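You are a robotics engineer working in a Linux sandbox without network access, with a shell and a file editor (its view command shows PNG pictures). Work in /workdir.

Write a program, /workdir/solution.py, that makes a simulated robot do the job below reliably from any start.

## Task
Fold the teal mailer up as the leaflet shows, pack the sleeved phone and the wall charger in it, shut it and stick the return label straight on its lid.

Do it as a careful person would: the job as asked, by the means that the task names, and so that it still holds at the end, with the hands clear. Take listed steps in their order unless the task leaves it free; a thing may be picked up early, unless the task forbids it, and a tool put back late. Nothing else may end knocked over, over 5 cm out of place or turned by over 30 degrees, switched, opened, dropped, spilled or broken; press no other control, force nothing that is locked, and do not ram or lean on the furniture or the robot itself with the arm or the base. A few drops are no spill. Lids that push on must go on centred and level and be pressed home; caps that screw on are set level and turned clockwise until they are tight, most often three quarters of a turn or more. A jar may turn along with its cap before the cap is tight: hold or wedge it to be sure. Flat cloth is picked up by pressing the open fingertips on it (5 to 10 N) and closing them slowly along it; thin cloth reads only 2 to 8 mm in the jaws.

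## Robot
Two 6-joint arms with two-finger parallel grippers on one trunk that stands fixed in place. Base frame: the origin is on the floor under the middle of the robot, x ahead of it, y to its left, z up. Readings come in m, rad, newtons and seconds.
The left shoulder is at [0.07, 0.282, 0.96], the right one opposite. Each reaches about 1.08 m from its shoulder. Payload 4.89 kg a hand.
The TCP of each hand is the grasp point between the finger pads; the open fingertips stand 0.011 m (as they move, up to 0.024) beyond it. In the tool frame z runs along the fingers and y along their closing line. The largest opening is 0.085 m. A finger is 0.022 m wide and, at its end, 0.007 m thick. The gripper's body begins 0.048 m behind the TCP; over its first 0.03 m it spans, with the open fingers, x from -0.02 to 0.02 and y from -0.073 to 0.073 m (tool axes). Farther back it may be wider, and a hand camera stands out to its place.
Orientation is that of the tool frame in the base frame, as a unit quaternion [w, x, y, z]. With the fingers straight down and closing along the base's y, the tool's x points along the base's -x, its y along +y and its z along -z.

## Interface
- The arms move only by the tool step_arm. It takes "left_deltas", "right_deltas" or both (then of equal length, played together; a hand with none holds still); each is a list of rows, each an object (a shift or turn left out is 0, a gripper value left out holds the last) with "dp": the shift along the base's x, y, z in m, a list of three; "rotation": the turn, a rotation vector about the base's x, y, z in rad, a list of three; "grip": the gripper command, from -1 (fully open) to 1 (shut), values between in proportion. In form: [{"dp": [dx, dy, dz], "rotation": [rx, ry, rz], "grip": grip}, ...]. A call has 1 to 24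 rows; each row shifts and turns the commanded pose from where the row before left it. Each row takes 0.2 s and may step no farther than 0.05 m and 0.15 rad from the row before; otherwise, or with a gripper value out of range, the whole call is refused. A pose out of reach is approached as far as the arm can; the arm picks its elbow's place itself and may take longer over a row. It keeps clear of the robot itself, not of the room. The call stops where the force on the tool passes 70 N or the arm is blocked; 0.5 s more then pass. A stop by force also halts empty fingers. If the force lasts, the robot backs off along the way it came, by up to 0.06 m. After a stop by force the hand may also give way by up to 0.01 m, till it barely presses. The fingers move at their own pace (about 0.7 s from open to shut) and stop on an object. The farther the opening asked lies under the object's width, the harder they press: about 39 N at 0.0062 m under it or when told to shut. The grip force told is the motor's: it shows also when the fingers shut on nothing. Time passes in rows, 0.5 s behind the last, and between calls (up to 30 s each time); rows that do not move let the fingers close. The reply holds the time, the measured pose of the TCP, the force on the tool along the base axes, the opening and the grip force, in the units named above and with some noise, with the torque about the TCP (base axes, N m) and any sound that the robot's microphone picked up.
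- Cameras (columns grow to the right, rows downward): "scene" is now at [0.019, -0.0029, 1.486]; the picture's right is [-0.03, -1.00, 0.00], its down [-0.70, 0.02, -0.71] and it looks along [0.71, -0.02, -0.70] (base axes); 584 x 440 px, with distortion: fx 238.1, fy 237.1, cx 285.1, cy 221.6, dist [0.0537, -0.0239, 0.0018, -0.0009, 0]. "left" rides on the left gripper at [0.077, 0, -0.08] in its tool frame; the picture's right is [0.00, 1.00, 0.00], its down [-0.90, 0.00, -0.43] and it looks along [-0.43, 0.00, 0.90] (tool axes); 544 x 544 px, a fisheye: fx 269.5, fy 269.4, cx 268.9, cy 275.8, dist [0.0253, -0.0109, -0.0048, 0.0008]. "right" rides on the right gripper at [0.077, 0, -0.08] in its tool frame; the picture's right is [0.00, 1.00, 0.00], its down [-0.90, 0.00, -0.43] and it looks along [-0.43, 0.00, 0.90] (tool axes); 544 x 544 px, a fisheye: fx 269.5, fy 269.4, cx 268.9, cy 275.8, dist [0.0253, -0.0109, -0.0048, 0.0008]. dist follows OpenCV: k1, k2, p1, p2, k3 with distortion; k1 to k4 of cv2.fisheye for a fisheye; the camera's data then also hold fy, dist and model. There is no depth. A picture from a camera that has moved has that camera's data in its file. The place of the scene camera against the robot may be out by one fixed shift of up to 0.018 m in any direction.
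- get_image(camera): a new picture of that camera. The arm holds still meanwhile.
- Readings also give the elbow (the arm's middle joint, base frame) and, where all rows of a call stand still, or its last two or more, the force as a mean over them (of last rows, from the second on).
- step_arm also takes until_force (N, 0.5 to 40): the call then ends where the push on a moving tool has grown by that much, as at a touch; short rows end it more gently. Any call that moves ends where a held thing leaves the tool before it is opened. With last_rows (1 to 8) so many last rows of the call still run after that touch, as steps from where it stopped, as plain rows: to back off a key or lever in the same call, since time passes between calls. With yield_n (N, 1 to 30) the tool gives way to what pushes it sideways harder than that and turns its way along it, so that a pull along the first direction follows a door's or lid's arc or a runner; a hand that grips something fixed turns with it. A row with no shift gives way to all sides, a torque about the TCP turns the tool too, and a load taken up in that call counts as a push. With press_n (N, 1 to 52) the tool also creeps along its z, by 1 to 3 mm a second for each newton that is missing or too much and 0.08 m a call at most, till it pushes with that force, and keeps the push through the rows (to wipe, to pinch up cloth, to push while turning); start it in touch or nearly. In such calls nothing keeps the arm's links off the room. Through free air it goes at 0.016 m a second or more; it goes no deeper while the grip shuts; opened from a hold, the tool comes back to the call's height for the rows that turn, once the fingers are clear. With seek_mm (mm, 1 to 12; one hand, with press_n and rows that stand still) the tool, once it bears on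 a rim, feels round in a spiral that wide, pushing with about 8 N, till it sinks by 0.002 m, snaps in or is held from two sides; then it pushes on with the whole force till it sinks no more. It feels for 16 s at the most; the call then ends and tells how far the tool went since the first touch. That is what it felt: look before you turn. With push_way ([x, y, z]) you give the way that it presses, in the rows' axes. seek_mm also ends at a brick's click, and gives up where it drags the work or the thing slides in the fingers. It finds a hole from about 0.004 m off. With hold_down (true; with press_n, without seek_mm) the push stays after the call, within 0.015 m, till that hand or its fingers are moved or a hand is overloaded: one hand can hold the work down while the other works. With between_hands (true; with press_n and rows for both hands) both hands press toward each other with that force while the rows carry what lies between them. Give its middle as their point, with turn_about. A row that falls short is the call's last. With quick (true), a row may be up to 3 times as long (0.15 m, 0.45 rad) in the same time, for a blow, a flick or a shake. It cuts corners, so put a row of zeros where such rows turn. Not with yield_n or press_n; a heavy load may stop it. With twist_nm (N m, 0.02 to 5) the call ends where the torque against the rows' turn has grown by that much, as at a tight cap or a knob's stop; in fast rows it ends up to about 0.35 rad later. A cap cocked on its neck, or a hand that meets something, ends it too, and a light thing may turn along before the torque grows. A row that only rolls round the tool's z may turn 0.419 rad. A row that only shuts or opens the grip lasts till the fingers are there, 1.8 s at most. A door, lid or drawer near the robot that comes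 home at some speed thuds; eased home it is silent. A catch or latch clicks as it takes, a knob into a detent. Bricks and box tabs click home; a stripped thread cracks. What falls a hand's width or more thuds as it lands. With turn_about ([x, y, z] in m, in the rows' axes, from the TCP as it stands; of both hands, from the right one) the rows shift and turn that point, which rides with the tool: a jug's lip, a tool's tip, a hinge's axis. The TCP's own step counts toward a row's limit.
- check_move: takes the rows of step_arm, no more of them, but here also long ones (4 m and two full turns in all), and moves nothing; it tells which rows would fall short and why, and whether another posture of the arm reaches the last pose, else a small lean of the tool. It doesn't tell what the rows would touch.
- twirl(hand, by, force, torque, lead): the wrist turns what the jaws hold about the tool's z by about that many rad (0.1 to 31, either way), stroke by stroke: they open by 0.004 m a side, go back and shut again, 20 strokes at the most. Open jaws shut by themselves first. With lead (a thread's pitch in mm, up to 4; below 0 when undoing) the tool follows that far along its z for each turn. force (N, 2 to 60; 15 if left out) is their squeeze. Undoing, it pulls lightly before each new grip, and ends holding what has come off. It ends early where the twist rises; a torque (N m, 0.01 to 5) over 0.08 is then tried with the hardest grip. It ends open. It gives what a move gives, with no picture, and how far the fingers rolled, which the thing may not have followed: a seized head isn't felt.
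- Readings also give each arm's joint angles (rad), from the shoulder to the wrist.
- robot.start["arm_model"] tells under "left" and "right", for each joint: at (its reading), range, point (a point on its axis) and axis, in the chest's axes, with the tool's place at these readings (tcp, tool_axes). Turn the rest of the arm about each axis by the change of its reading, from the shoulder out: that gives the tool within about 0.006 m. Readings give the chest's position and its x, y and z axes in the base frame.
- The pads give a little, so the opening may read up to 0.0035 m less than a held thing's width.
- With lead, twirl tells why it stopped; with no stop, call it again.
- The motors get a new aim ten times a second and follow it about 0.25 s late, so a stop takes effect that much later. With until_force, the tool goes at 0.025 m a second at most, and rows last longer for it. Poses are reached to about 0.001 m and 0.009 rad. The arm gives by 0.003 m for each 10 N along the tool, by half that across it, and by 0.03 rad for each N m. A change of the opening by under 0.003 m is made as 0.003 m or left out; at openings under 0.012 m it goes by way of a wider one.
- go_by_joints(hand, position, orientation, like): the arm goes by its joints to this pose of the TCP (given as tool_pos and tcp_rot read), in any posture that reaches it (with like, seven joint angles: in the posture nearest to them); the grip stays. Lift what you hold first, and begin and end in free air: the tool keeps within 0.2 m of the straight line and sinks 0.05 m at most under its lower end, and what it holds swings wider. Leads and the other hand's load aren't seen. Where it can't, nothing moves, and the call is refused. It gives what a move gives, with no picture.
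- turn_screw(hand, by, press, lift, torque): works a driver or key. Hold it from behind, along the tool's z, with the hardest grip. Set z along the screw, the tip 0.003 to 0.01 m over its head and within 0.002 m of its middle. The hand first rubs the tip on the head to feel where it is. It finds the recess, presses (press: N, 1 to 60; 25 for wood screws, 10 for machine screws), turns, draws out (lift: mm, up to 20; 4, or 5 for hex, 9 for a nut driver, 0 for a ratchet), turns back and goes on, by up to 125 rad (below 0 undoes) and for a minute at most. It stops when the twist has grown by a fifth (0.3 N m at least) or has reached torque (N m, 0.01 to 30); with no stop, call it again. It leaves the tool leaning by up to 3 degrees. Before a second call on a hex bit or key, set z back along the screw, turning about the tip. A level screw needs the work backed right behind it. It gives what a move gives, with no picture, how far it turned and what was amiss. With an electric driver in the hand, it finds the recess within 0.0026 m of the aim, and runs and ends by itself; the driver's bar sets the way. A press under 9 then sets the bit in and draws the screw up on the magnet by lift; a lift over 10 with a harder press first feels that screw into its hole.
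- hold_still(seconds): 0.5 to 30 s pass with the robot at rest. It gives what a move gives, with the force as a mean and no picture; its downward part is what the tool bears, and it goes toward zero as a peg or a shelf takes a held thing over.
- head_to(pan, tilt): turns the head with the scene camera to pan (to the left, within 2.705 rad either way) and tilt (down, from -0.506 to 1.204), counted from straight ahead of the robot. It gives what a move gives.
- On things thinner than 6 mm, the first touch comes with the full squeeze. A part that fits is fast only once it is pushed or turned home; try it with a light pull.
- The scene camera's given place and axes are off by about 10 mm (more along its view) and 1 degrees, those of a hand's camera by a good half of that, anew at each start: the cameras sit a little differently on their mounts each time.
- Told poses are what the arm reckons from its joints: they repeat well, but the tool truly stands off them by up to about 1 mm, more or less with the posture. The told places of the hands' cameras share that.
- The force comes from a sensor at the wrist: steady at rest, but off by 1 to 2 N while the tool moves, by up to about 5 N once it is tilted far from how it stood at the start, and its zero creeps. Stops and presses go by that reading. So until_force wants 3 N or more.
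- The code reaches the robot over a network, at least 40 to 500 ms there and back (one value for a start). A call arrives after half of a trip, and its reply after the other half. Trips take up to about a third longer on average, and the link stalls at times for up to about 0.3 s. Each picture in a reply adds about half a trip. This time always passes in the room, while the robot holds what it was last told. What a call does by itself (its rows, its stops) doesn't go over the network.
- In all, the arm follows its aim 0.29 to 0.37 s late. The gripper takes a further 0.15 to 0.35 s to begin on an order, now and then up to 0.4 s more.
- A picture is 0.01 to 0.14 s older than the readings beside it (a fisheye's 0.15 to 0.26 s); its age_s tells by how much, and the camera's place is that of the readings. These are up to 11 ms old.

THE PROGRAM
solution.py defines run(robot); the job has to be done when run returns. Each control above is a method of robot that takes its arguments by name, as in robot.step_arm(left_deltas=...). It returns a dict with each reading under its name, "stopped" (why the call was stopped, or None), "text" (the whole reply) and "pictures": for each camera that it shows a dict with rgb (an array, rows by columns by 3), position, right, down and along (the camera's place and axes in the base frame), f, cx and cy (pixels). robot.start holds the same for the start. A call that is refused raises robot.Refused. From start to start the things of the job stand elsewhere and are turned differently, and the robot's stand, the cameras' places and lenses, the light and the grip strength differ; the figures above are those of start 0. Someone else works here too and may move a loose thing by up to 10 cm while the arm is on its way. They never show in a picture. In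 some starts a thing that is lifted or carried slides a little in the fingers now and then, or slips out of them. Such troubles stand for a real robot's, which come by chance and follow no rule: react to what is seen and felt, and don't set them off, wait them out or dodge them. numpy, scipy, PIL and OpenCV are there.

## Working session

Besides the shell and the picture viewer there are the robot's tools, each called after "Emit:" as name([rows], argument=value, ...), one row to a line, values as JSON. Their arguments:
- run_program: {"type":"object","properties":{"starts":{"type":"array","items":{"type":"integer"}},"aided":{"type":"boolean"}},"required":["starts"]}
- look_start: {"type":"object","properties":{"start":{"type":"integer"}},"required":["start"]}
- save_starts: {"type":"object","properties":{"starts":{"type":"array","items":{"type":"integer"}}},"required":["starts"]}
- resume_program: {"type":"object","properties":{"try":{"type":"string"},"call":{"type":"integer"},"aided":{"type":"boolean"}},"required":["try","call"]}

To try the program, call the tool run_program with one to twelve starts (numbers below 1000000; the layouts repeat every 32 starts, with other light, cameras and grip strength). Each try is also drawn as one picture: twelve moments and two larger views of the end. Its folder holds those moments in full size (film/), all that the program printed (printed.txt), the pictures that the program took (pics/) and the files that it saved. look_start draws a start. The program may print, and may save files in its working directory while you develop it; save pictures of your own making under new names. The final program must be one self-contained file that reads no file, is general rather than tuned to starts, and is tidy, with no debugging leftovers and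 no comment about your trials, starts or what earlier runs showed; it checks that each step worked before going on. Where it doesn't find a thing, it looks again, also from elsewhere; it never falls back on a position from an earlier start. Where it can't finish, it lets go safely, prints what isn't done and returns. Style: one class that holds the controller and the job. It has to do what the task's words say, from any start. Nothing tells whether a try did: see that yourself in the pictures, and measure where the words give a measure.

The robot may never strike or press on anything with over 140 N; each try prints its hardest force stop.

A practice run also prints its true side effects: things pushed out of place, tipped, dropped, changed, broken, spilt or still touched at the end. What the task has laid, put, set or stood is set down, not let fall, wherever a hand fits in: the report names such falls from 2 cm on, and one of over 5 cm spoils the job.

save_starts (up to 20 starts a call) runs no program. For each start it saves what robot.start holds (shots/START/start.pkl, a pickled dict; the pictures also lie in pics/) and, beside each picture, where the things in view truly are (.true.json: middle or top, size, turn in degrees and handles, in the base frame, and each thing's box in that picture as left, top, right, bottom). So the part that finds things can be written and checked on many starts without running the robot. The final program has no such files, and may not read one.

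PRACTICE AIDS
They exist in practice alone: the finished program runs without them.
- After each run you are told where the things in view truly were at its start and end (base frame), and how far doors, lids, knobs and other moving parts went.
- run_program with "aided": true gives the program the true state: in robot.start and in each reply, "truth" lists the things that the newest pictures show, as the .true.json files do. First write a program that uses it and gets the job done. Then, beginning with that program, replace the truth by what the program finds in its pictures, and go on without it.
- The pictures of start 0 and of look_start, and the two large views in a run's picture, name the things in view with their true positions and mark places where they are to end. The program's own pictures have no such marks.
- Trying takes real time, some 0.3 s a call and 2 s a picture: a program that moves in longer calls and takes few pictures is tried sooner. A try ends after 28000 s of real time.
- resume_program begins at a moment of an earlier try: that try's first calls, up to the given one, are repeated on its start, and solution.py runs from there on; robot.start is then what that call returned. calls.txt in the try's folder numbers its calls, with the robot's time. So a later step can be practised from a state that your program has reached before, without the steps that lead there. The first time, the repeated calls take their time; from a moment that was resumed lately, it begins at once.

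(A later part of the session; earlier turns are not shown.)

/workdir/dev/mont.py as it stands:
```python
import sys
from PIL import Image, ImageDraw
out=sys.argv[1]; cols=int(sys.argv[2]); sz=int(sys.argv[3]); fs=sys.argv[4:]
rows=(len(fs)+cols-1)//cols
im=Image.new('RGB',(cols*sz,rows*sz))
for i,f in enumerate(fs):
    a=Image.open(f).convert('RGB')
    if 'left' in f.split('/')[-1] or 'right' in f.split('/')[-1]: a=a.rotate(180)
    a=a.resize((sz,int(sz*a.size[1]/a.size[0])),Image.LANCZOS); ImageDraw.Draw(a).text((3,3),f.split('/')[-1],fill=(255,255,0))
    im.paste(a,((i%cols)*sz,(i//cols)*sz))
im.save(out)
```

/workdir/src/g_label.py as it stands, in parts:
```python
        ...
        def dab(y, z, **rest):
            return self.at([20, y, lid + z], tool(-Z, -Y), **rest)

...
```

Emit:
resume_program(try="038_start0", call=143, aided=true)

```text
start 0: the program ran to its end; ended at 382 s after 64 calls; force stops 0; side effects: none; picture: runs/042_start0/film.png
truly, at the start (base frame, m): teal mailer middle [0.759, -0.109, 0.741], turned -109.0 degrees; sleeved phone middle [0.713, 0.157, 0.748], turned 75.0 degrees; teal mailer inside top [0.763, -0.111, 0.743], turned -109.0 degrees; wall charger middle [0.907, 0.265, 0.751], turned -97.0 degrees; return label middle [0.878, 0.15, 0.793], turned -120.0 degrees; teal mailer right front ear middle [0.648, -0.186, 0.741], turned to -0.0 degrees (shut 90.0, open 0.0); teal mailer right inner wall middle [0.701, -0.281, 0.741], turned to 0.0 degrees (shut 90.0, open 0.0); teal mailer right wall top middle [0.711, -0.251, 0.741], turned to 0.0 degrees (shut 90.0, open 0.0); teal mailer right outer wall middle [0.721, -0.221, 0.741], turned to -0.0 degrees (shut 90.0, open 0.0); orange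 silicone pad middle [0.707, 0.423, 0.753], turned -90.0 degrees; teal mailer right back ear middle [0.8, -0.237, 0.741], turned to 0.0 degrees (shut 90.0, open 0.0); teal mailer front wall middle [0.682, -0.083, 0.741], turned to 0.0 degrees (shut 90.0, open 0.0); pressure plate middle [0.795, 0.423, 0.755], turned -90.0 degrees; grey press parts mat middle [0.811, 0.423, 0.745], turned -90.0 degrees; brass thumb nut middle [0.717, 0.524, 0.748], turned -90.0 degrees; teal mailer back wall middle [0.836, -0.135, 0.741], turned to -0.0 degrees (shut 90.0, open 0.0)
truly, at the end (base frame, m): return label middle [0.712, -0.184, 0.799], turned -83.0 degrees; teal mailer lid middle [0.707, -0.164, 0.797], turned to 91.5 degrees (shut 90.0, open 0.0); teal mailer left wall top middle [0.697, -0.079, 0.799], turned to 93.5 degrees (shut 90.0, open 0.0); teal mailer back wall middle [0.759, -0.158, 0.771], turned to 91.1 degrees (shut 90.0, open 0.0); teal mailer right wall top middle [0.716, -0.248, 0.799], turned to 93.0 degrees (shut 90.0, open 0.0); teal mailer left outer wall middle [0.697, -0.076, 0.771], turned to 89.5 degrees (shut 90.0, open 0.0); teal mailer left lid wing middle [0.699, -0.087, 0.776], turned to 90.5 degrees (shut 90.0, open 0.0); teal mailer left inner wall middle [0.698, -0.083, 0.771], turned to 85.7 degrees (shut 90.0, open 0.0); teal mailer right lid wing middle [0.717, -0.24, 0.776], turned to 88.9 degrees (shut 90.0, open 0.0); teal mailer right inner wall middle [0.716, -0.244, 0.771], turned to 86.3 degrees (shut 90.0, open 0.0); teal mailer right outer wall middle [0.717, -0.252, 0.771], turned to 89.5 degrees (shut 90.0, open 0.0); teal mailer tuck flap middle [0.657, -0.169, 0.769], turned to 88.0 degrees (shut 90.0, open 0.0); teal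 mailer front wall middle [0.654, -0.169, 0.77], turned to 89.3 degrees (shut 90.0, open 0.0); steel label block middle [0.893, 0.141, 0.766], turned -120.0 degrees; mailer leaflet middle [1.149, -0.025, 0.882], turned -92.0 degrees; orange silicone pad middle [0.707, 0.423, 0.753], turned -90.0 degrees
truly, parts that move: teal mailer right front ear turns from 90 (shut) to 0 (open) degrees: -0 at the start, -0 to 89.5 on the way, 89.5 at the end; teal mailer right inner wall turns from 90 (shut) to 0 (open) degrees: 0 at the start, 0 to 86.3 on the way, 86.3 at the end; teal mailer right wall top turns from 90 (shut) to 0 (open) degrees: 0 at the start, 0 to 93 on the way, 93 at the end; teal mailer right outer wall turns from 90 (shut) to 0 (open) degrees: -0 at the start, -0 to 89.5 on the way, 89.5 at the end; teal mailer right back ear turns from 90 (shut) to 0 (open) degrees: 0 at the start, 0 to 89.5 on the way, 89.5 at the end; teal mailer front wall turns from 90 (shut) to 0 (open) degrees: 0 at the start, 0 to 89.4 on the way, 89.3 at the end; teal mailer back wall turns from 90 (shut) to 0 (open) degrees: -0 at the start, -0 to 91.1 on the way, 91.1 at the end; teal mailer left wall top turns from 90 (shut) to 0 (open) degrees: 93.6 at the start, 93.5 to 93.6 on the way, 93.5 at the end
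 y-1 t0) label(21 1 59 y0 t2) l(20 -42 74)F(0 -0 -0)w14 r(19 28 63)F(0 -1 1)w0
       {'centre': [0.712, -0.184, 0.799], 'yaw': -83.0, 'tilt': 2, 'foot_top_z': [0.797, 0.801]}
349.9 #32 out:  box(1 -1 y-1 t0) l(20 -90 99)F(0 -1 -0)w14 r(19 28 63)F(0 -0 1)w0
       {'centre': [0.712, -0.184, 0.799], 'yaw': -83.0, 'tilt': 2, 'foot_top_z': [0.797, 0.801]}
351.3 #35 up:  box(1 -1 y-1 t0) l(20 -90 99)F(0 -0 -0)w14 r(20 28 85)F(0 -0 1)w0
       {'centre': [0.712, -0.184, 0.799], 'yaw': -83.0, 'tilt': 2, 'foot_top_z': [0.797, 0.801]}
   >> stopped in row 4 (right hand): the force on the tool changed by as much as was asked; the commanded pose now lies on the row's line, as far along as the tool got
357.1 #40 dab: rFE=89 box(1 -1 y-1 t0) l(-170 -10 170)F(2 -1 0)w0 r(20 32 61)F(0 0 2)w30
       {'centre': [0.712, -0.184, 0.799], 'yaw': -83.0, 'tilt': 2, 'foot_top_z': [0.798, 0.801]}
   >> stopped in row 4 (right hand): the force on the tool changed by as much as was asked; the commanded pose now lies on the row's line, as far along as the tool got
361.3 #45 dab:  box(1 -1 y-1 t0) l(-170 -10 170)F(2 -1 0)w0 r(20 11 60)F(-1 -0 2)w30
       {'centre': [0.712, -0.184, 0.799], 'yaw': -83.0, 'tilt': 2, 'foot_top_z': [0.798, 0.801]}
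   >> stopped in row 4 (right hand): the force on the tool changed by as much as was asked; the commanded pose now lies on the row's line, as far along as the tool got
365.5 #50 dab: lFE=90 rFE=90 box(1 -1 y-1 t0) l(-170 -10 170)F(2 -1 1)w0 r(20 -11 59)F(-0 0 1)w30
       {'centre': [0.712, -0.184, 0.799], 'yaw': -83.0, 'tilt': 3, 'foot_top_z': [0.797, 0.801]}
   >> stopped in row 4 (right hand): the force on the tool changed by as much as was asked; the commanded pose now lies on the row's line, as far along as the tool got
369.7 #55 dab:  box(1 -1 y-1 t0) l(-170 -10 170)F(2 -1 0)w0 r(21 -32 58)F(-0 -0 1)w30
       {'centre': [0.712, -0.184, 0.799], 'yaw': -83.0, 'tilt': 3, 'foot_top_z': [0.797, 0.801]}
371.0 #58 done:  box(1 -1 y-1 t0) l(-170 -10 170)F(2 -1 1)w0 r(20 -32 79)F(0 1 -0)w30
       {'centre': [0.712, -0.184, 0.799], 'yaw': -83.0, 'tilt': 3, 'foot_top_z': [0.797, 0.801]}
376.6 #61 view:  box(1 -1 y-1 t0) l(-170 -10 170)F(2 -1 1)w0 r(115 -76 74)F(1 -0 0)w0
       {'centre': [0.712, -0.184, 0.799], 'yaw': -83.0, 'tilt': 3, 'foot_top_z': [0.797, 0.801]}
382.2 #64 view:  box(1 -1 y-1 t0) l(-170 -10 170)F(2 -1 1)w0 r(20 77 175)F(-0 0 -0)w0
       {'centre': [0.712, -0.184, 0.799], 'yaw': -83.0, 'tilt': 3, 'foot_top_z': [0.797, 0.801]}
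```

```bash
cd /workdir; head -22 runs/042_start0/printed.txt | cut -c1-220; python3 dev/mont.py v/a.png 3 544 $(ls runs/042_start0/pics/*.png | tail -4) $(ls runs/042_start0/pics/*left.png | tail -12 | sed -n '1,2p')
```

```text
325.2 #6 at label: lT=94 rT=93 lO=90 lW=90 rO=90 lI=86 rW=89 rI=86 Lid=92 F=89 Tuck=88 B=91  l(-308 183 55)F(1 -2 0)w32 r(170 -13 169)F(-0 1 1)w0
       {'centre': [0.878, 0.15, 0.793], 'yaw': -120.0, 'tilt': 0, 'foot_top_z': [0.792, 0.793]}
328.6 #10 pinched:   label(-289 209 60 y-37 t0) l(-308 183 62)F(1 -0 6)w0 r(170 -14 170)F(-0 1 1)w0
       {'centre': [0.88, 0.149, 0.8], 'yaw': -120.0, 'tilt': 0, 'foot_top_z': [0.793, 0.808]}
332.9 #13 peeled:   label(-285 210 103 y-37 t37) l(-302 190 122)F(1 -1 0)w0 r(170 -13 170)F(-0 1 1)w0
       {'centre': [0.882, 0.146, 0.843], 'yaw': -120.0, 'tilt': 37, 'foot_top_z': [0.818, 0.868]}
336.5 #16 over the lid: lFE=89  label(22 4 131 y0 t36) l(21 -22 151)F(0 -1 -0)w0 r(170 -14 169)F(0 1 1)w0
       {'centre': [0.715, -0.184, 0.871], 'yaw': -83.0, 'tilt': 36, 'foot_top_z': [0.847, 0.895]}
339.4 #19 laid:  box(1 -1 y-1 t0) label(21 2 67 y0 t3) l(21 -30 69)F(1 0 0)w0 r(170 -13 169)F(0 1 1)w0
       {'centre': [0.713, -0.184, 0.807], 'yaw': -83.0, 'tilt': 3, 'foot_top_z': [0.8, 0.814]}
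   >> stopped in row 4 (right hand): the force on the tool changed by as much as was asked; the commanded pose now lies on the row's line, as far along as the tool got
343.2 #23 pinned: Lid=91 Tuck=89 lFE=90 rBE=90 box(1 -1 y-1 t0) l(21 -30 69)F(0 -0 0)w0 r(19 28 63)F(0 -0 2)w0
       {'centre': [0.714, -0.184, 0.807], 'yaw': -83.0, 'tilt': 0, 'foot_top_z': [0.8, 0.814]}
345.6 #26 opened: Lid=92 Tuck=88 lFE=89 box(1 -1 y-1 t0) l(20 -27 75)F(0 -1 -0)w14 r(19 28 63)F(0 -1 1)w0
       {'centre': [0.712, -0.184, 0.807], 'yaw': -83.0, 'tilt': 10, 'foot_top_z': [0.8, 0.814]}
347.6 #29 half out:  box(1 -1 y-1 t0) label(21 1 59 y0 t2) l(20 -42 74)F(0 -0 -0)w14 r(19 28 63)F(0 -1 1)w0
       {'centre': [0.712, -0.184, 0.799], 'yaw': -83.0, 'tilt': 2, 'foot_top_z': [0.797, 0.801]}
349.9 #32 out:  box(1 -1 y-1 t0) l(20 -90 99)F(0 -1 -0)w14 r(19 28 63)F(0 -0 1)w0
       {'centre': [0.712, -0.184, 0.799], 'yaw': -83.0, 'tilt': 2, 'foot_top_z': [0.797, 0.801]}
351.3 #35 up:  box(1 -1 y-1 t0) l(20 -90 99)F(0 -0 -0)w14 r(20 28 85)F(0 -0 1)w0
       {'centre': [0.712, -0.184, 0.799], 'yaw': -83.0, 'tilt': 2, 'foot_top_z': [0.797, 0.801]}
   >> stopped in row 4 (right hand): the force on the tool changed by as much as was asked; the commanded pose now lies on the row's line, as far along as the tool got
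```

View /workdir/v/a.png

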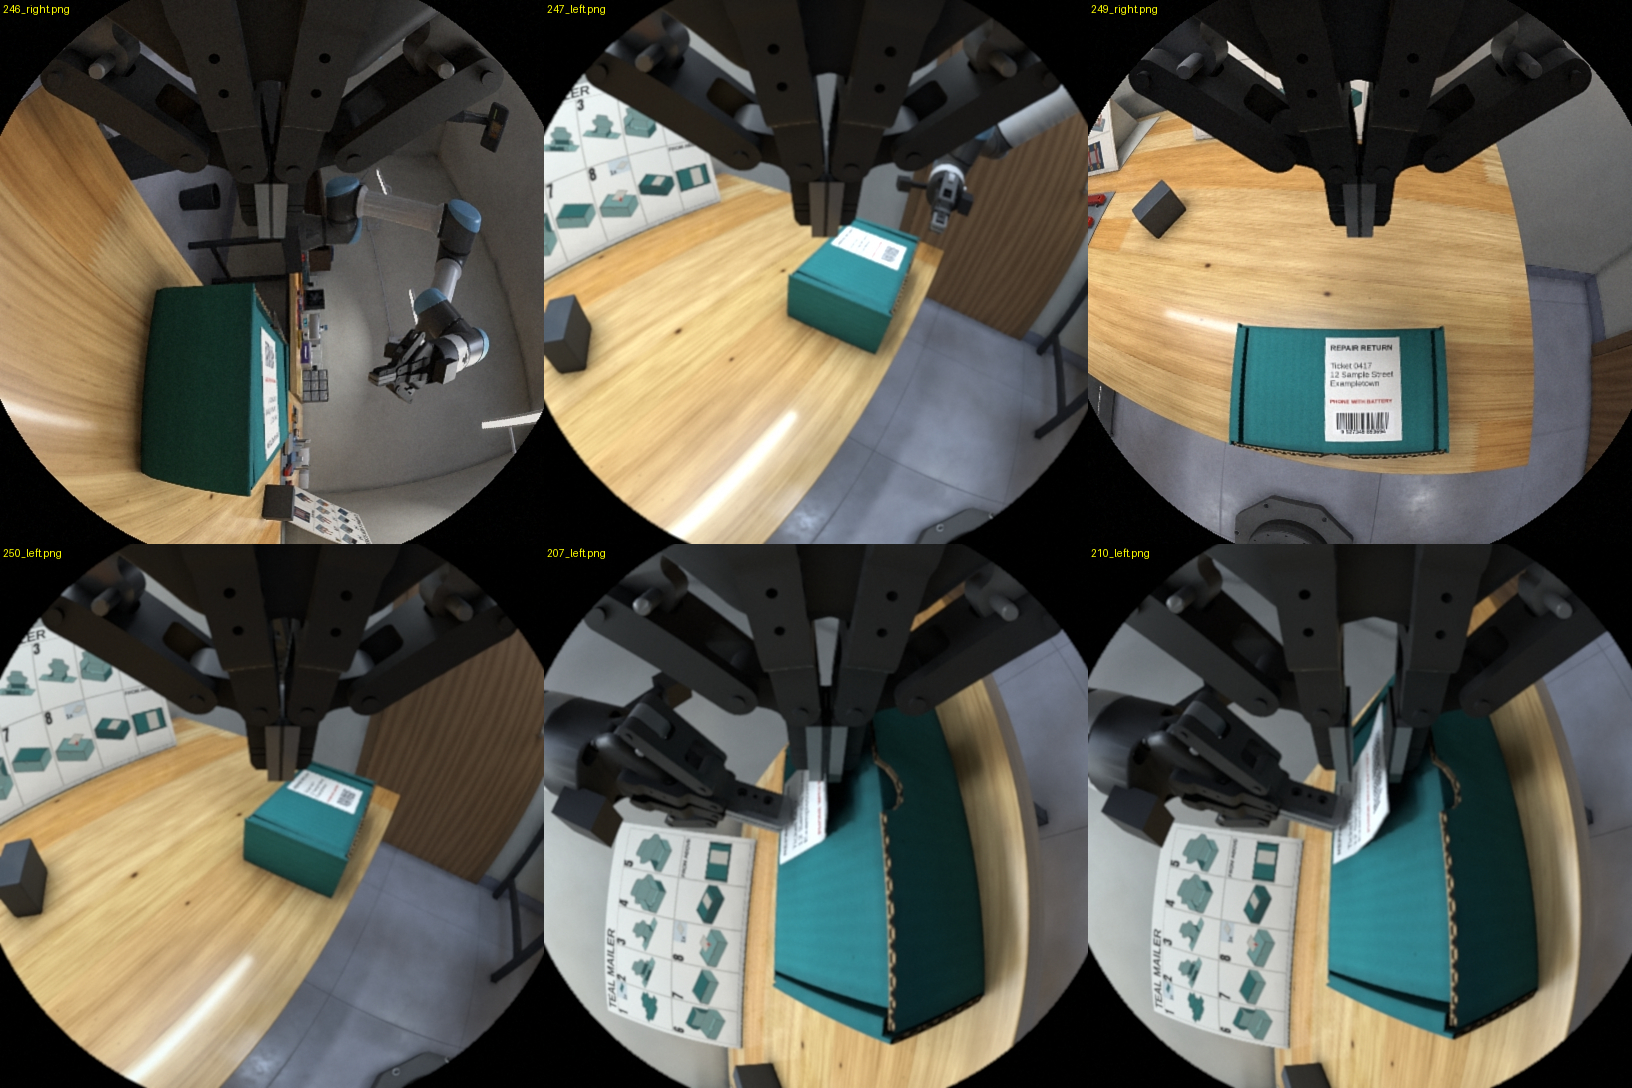

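```bash
cd /workdir
python3 - <<'E'
import cv2,numpy as np
ims=[cv2.imread(f'shots/{k}/pics/000_scene.png')[120:300,110:470] for k in range(32)]
for k,i in enumerate(ims): cv2.putText(i,str(k),(2,14),0,0.5,(0,255,255))
ims+=[ims[0]*0]*3
cv2.imwrite('v/a.png',np.vstack([np.hstack(ims[i:i+5]) for i in range(0,35,5)]))
ims=[cv2.resize(cv2.imread(f'shots/{k}/pics/000_{h}.png')[::-1,::-1][150:480],None,fx=.66,fy=.66,interpolation=cv2.INTER_AREA) for k in range(1,16) for h in('left','right')]
cv2.imwrite('v/b.png',np.vstack([np.hstack(ims[i:i+6]) for i in range(0,30,6)]))
E
cat shots/3/pics/000_left.json; echo; cat shots/3/pics/000_scene.json
```

```text
{"position": [0.4657, 0.393, 1.0933], "right": [0.0018, 1.0, -0.0002], "down": [0.9017, -0.0016, 0.4325], "along": [0.4325, -0.0011, -0.9017], "f": 269.5, "cx": 268.9, "cy": 275.8, "fy": 269.4, "dist": [0.0253, -0.0109, -0.0048, 0.0008], "model": "fisheye", "age_s": 0.185}
{"position": [0.0146, 0.024, 1.4837], "right": [0.2321, -0.9727, 0.0], "down": [-0.7007, -0.1672, -0.6936], "along": [0.6747, 0.161, -0.7204], "f": 252.9, "cx": 285.1, "cy": 221.6, "fy": 251.9, "dist": [0.0537, -0.0239, 0.0018, -0.0009, 0], "model": "radial", "age_s": 0.023}
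```

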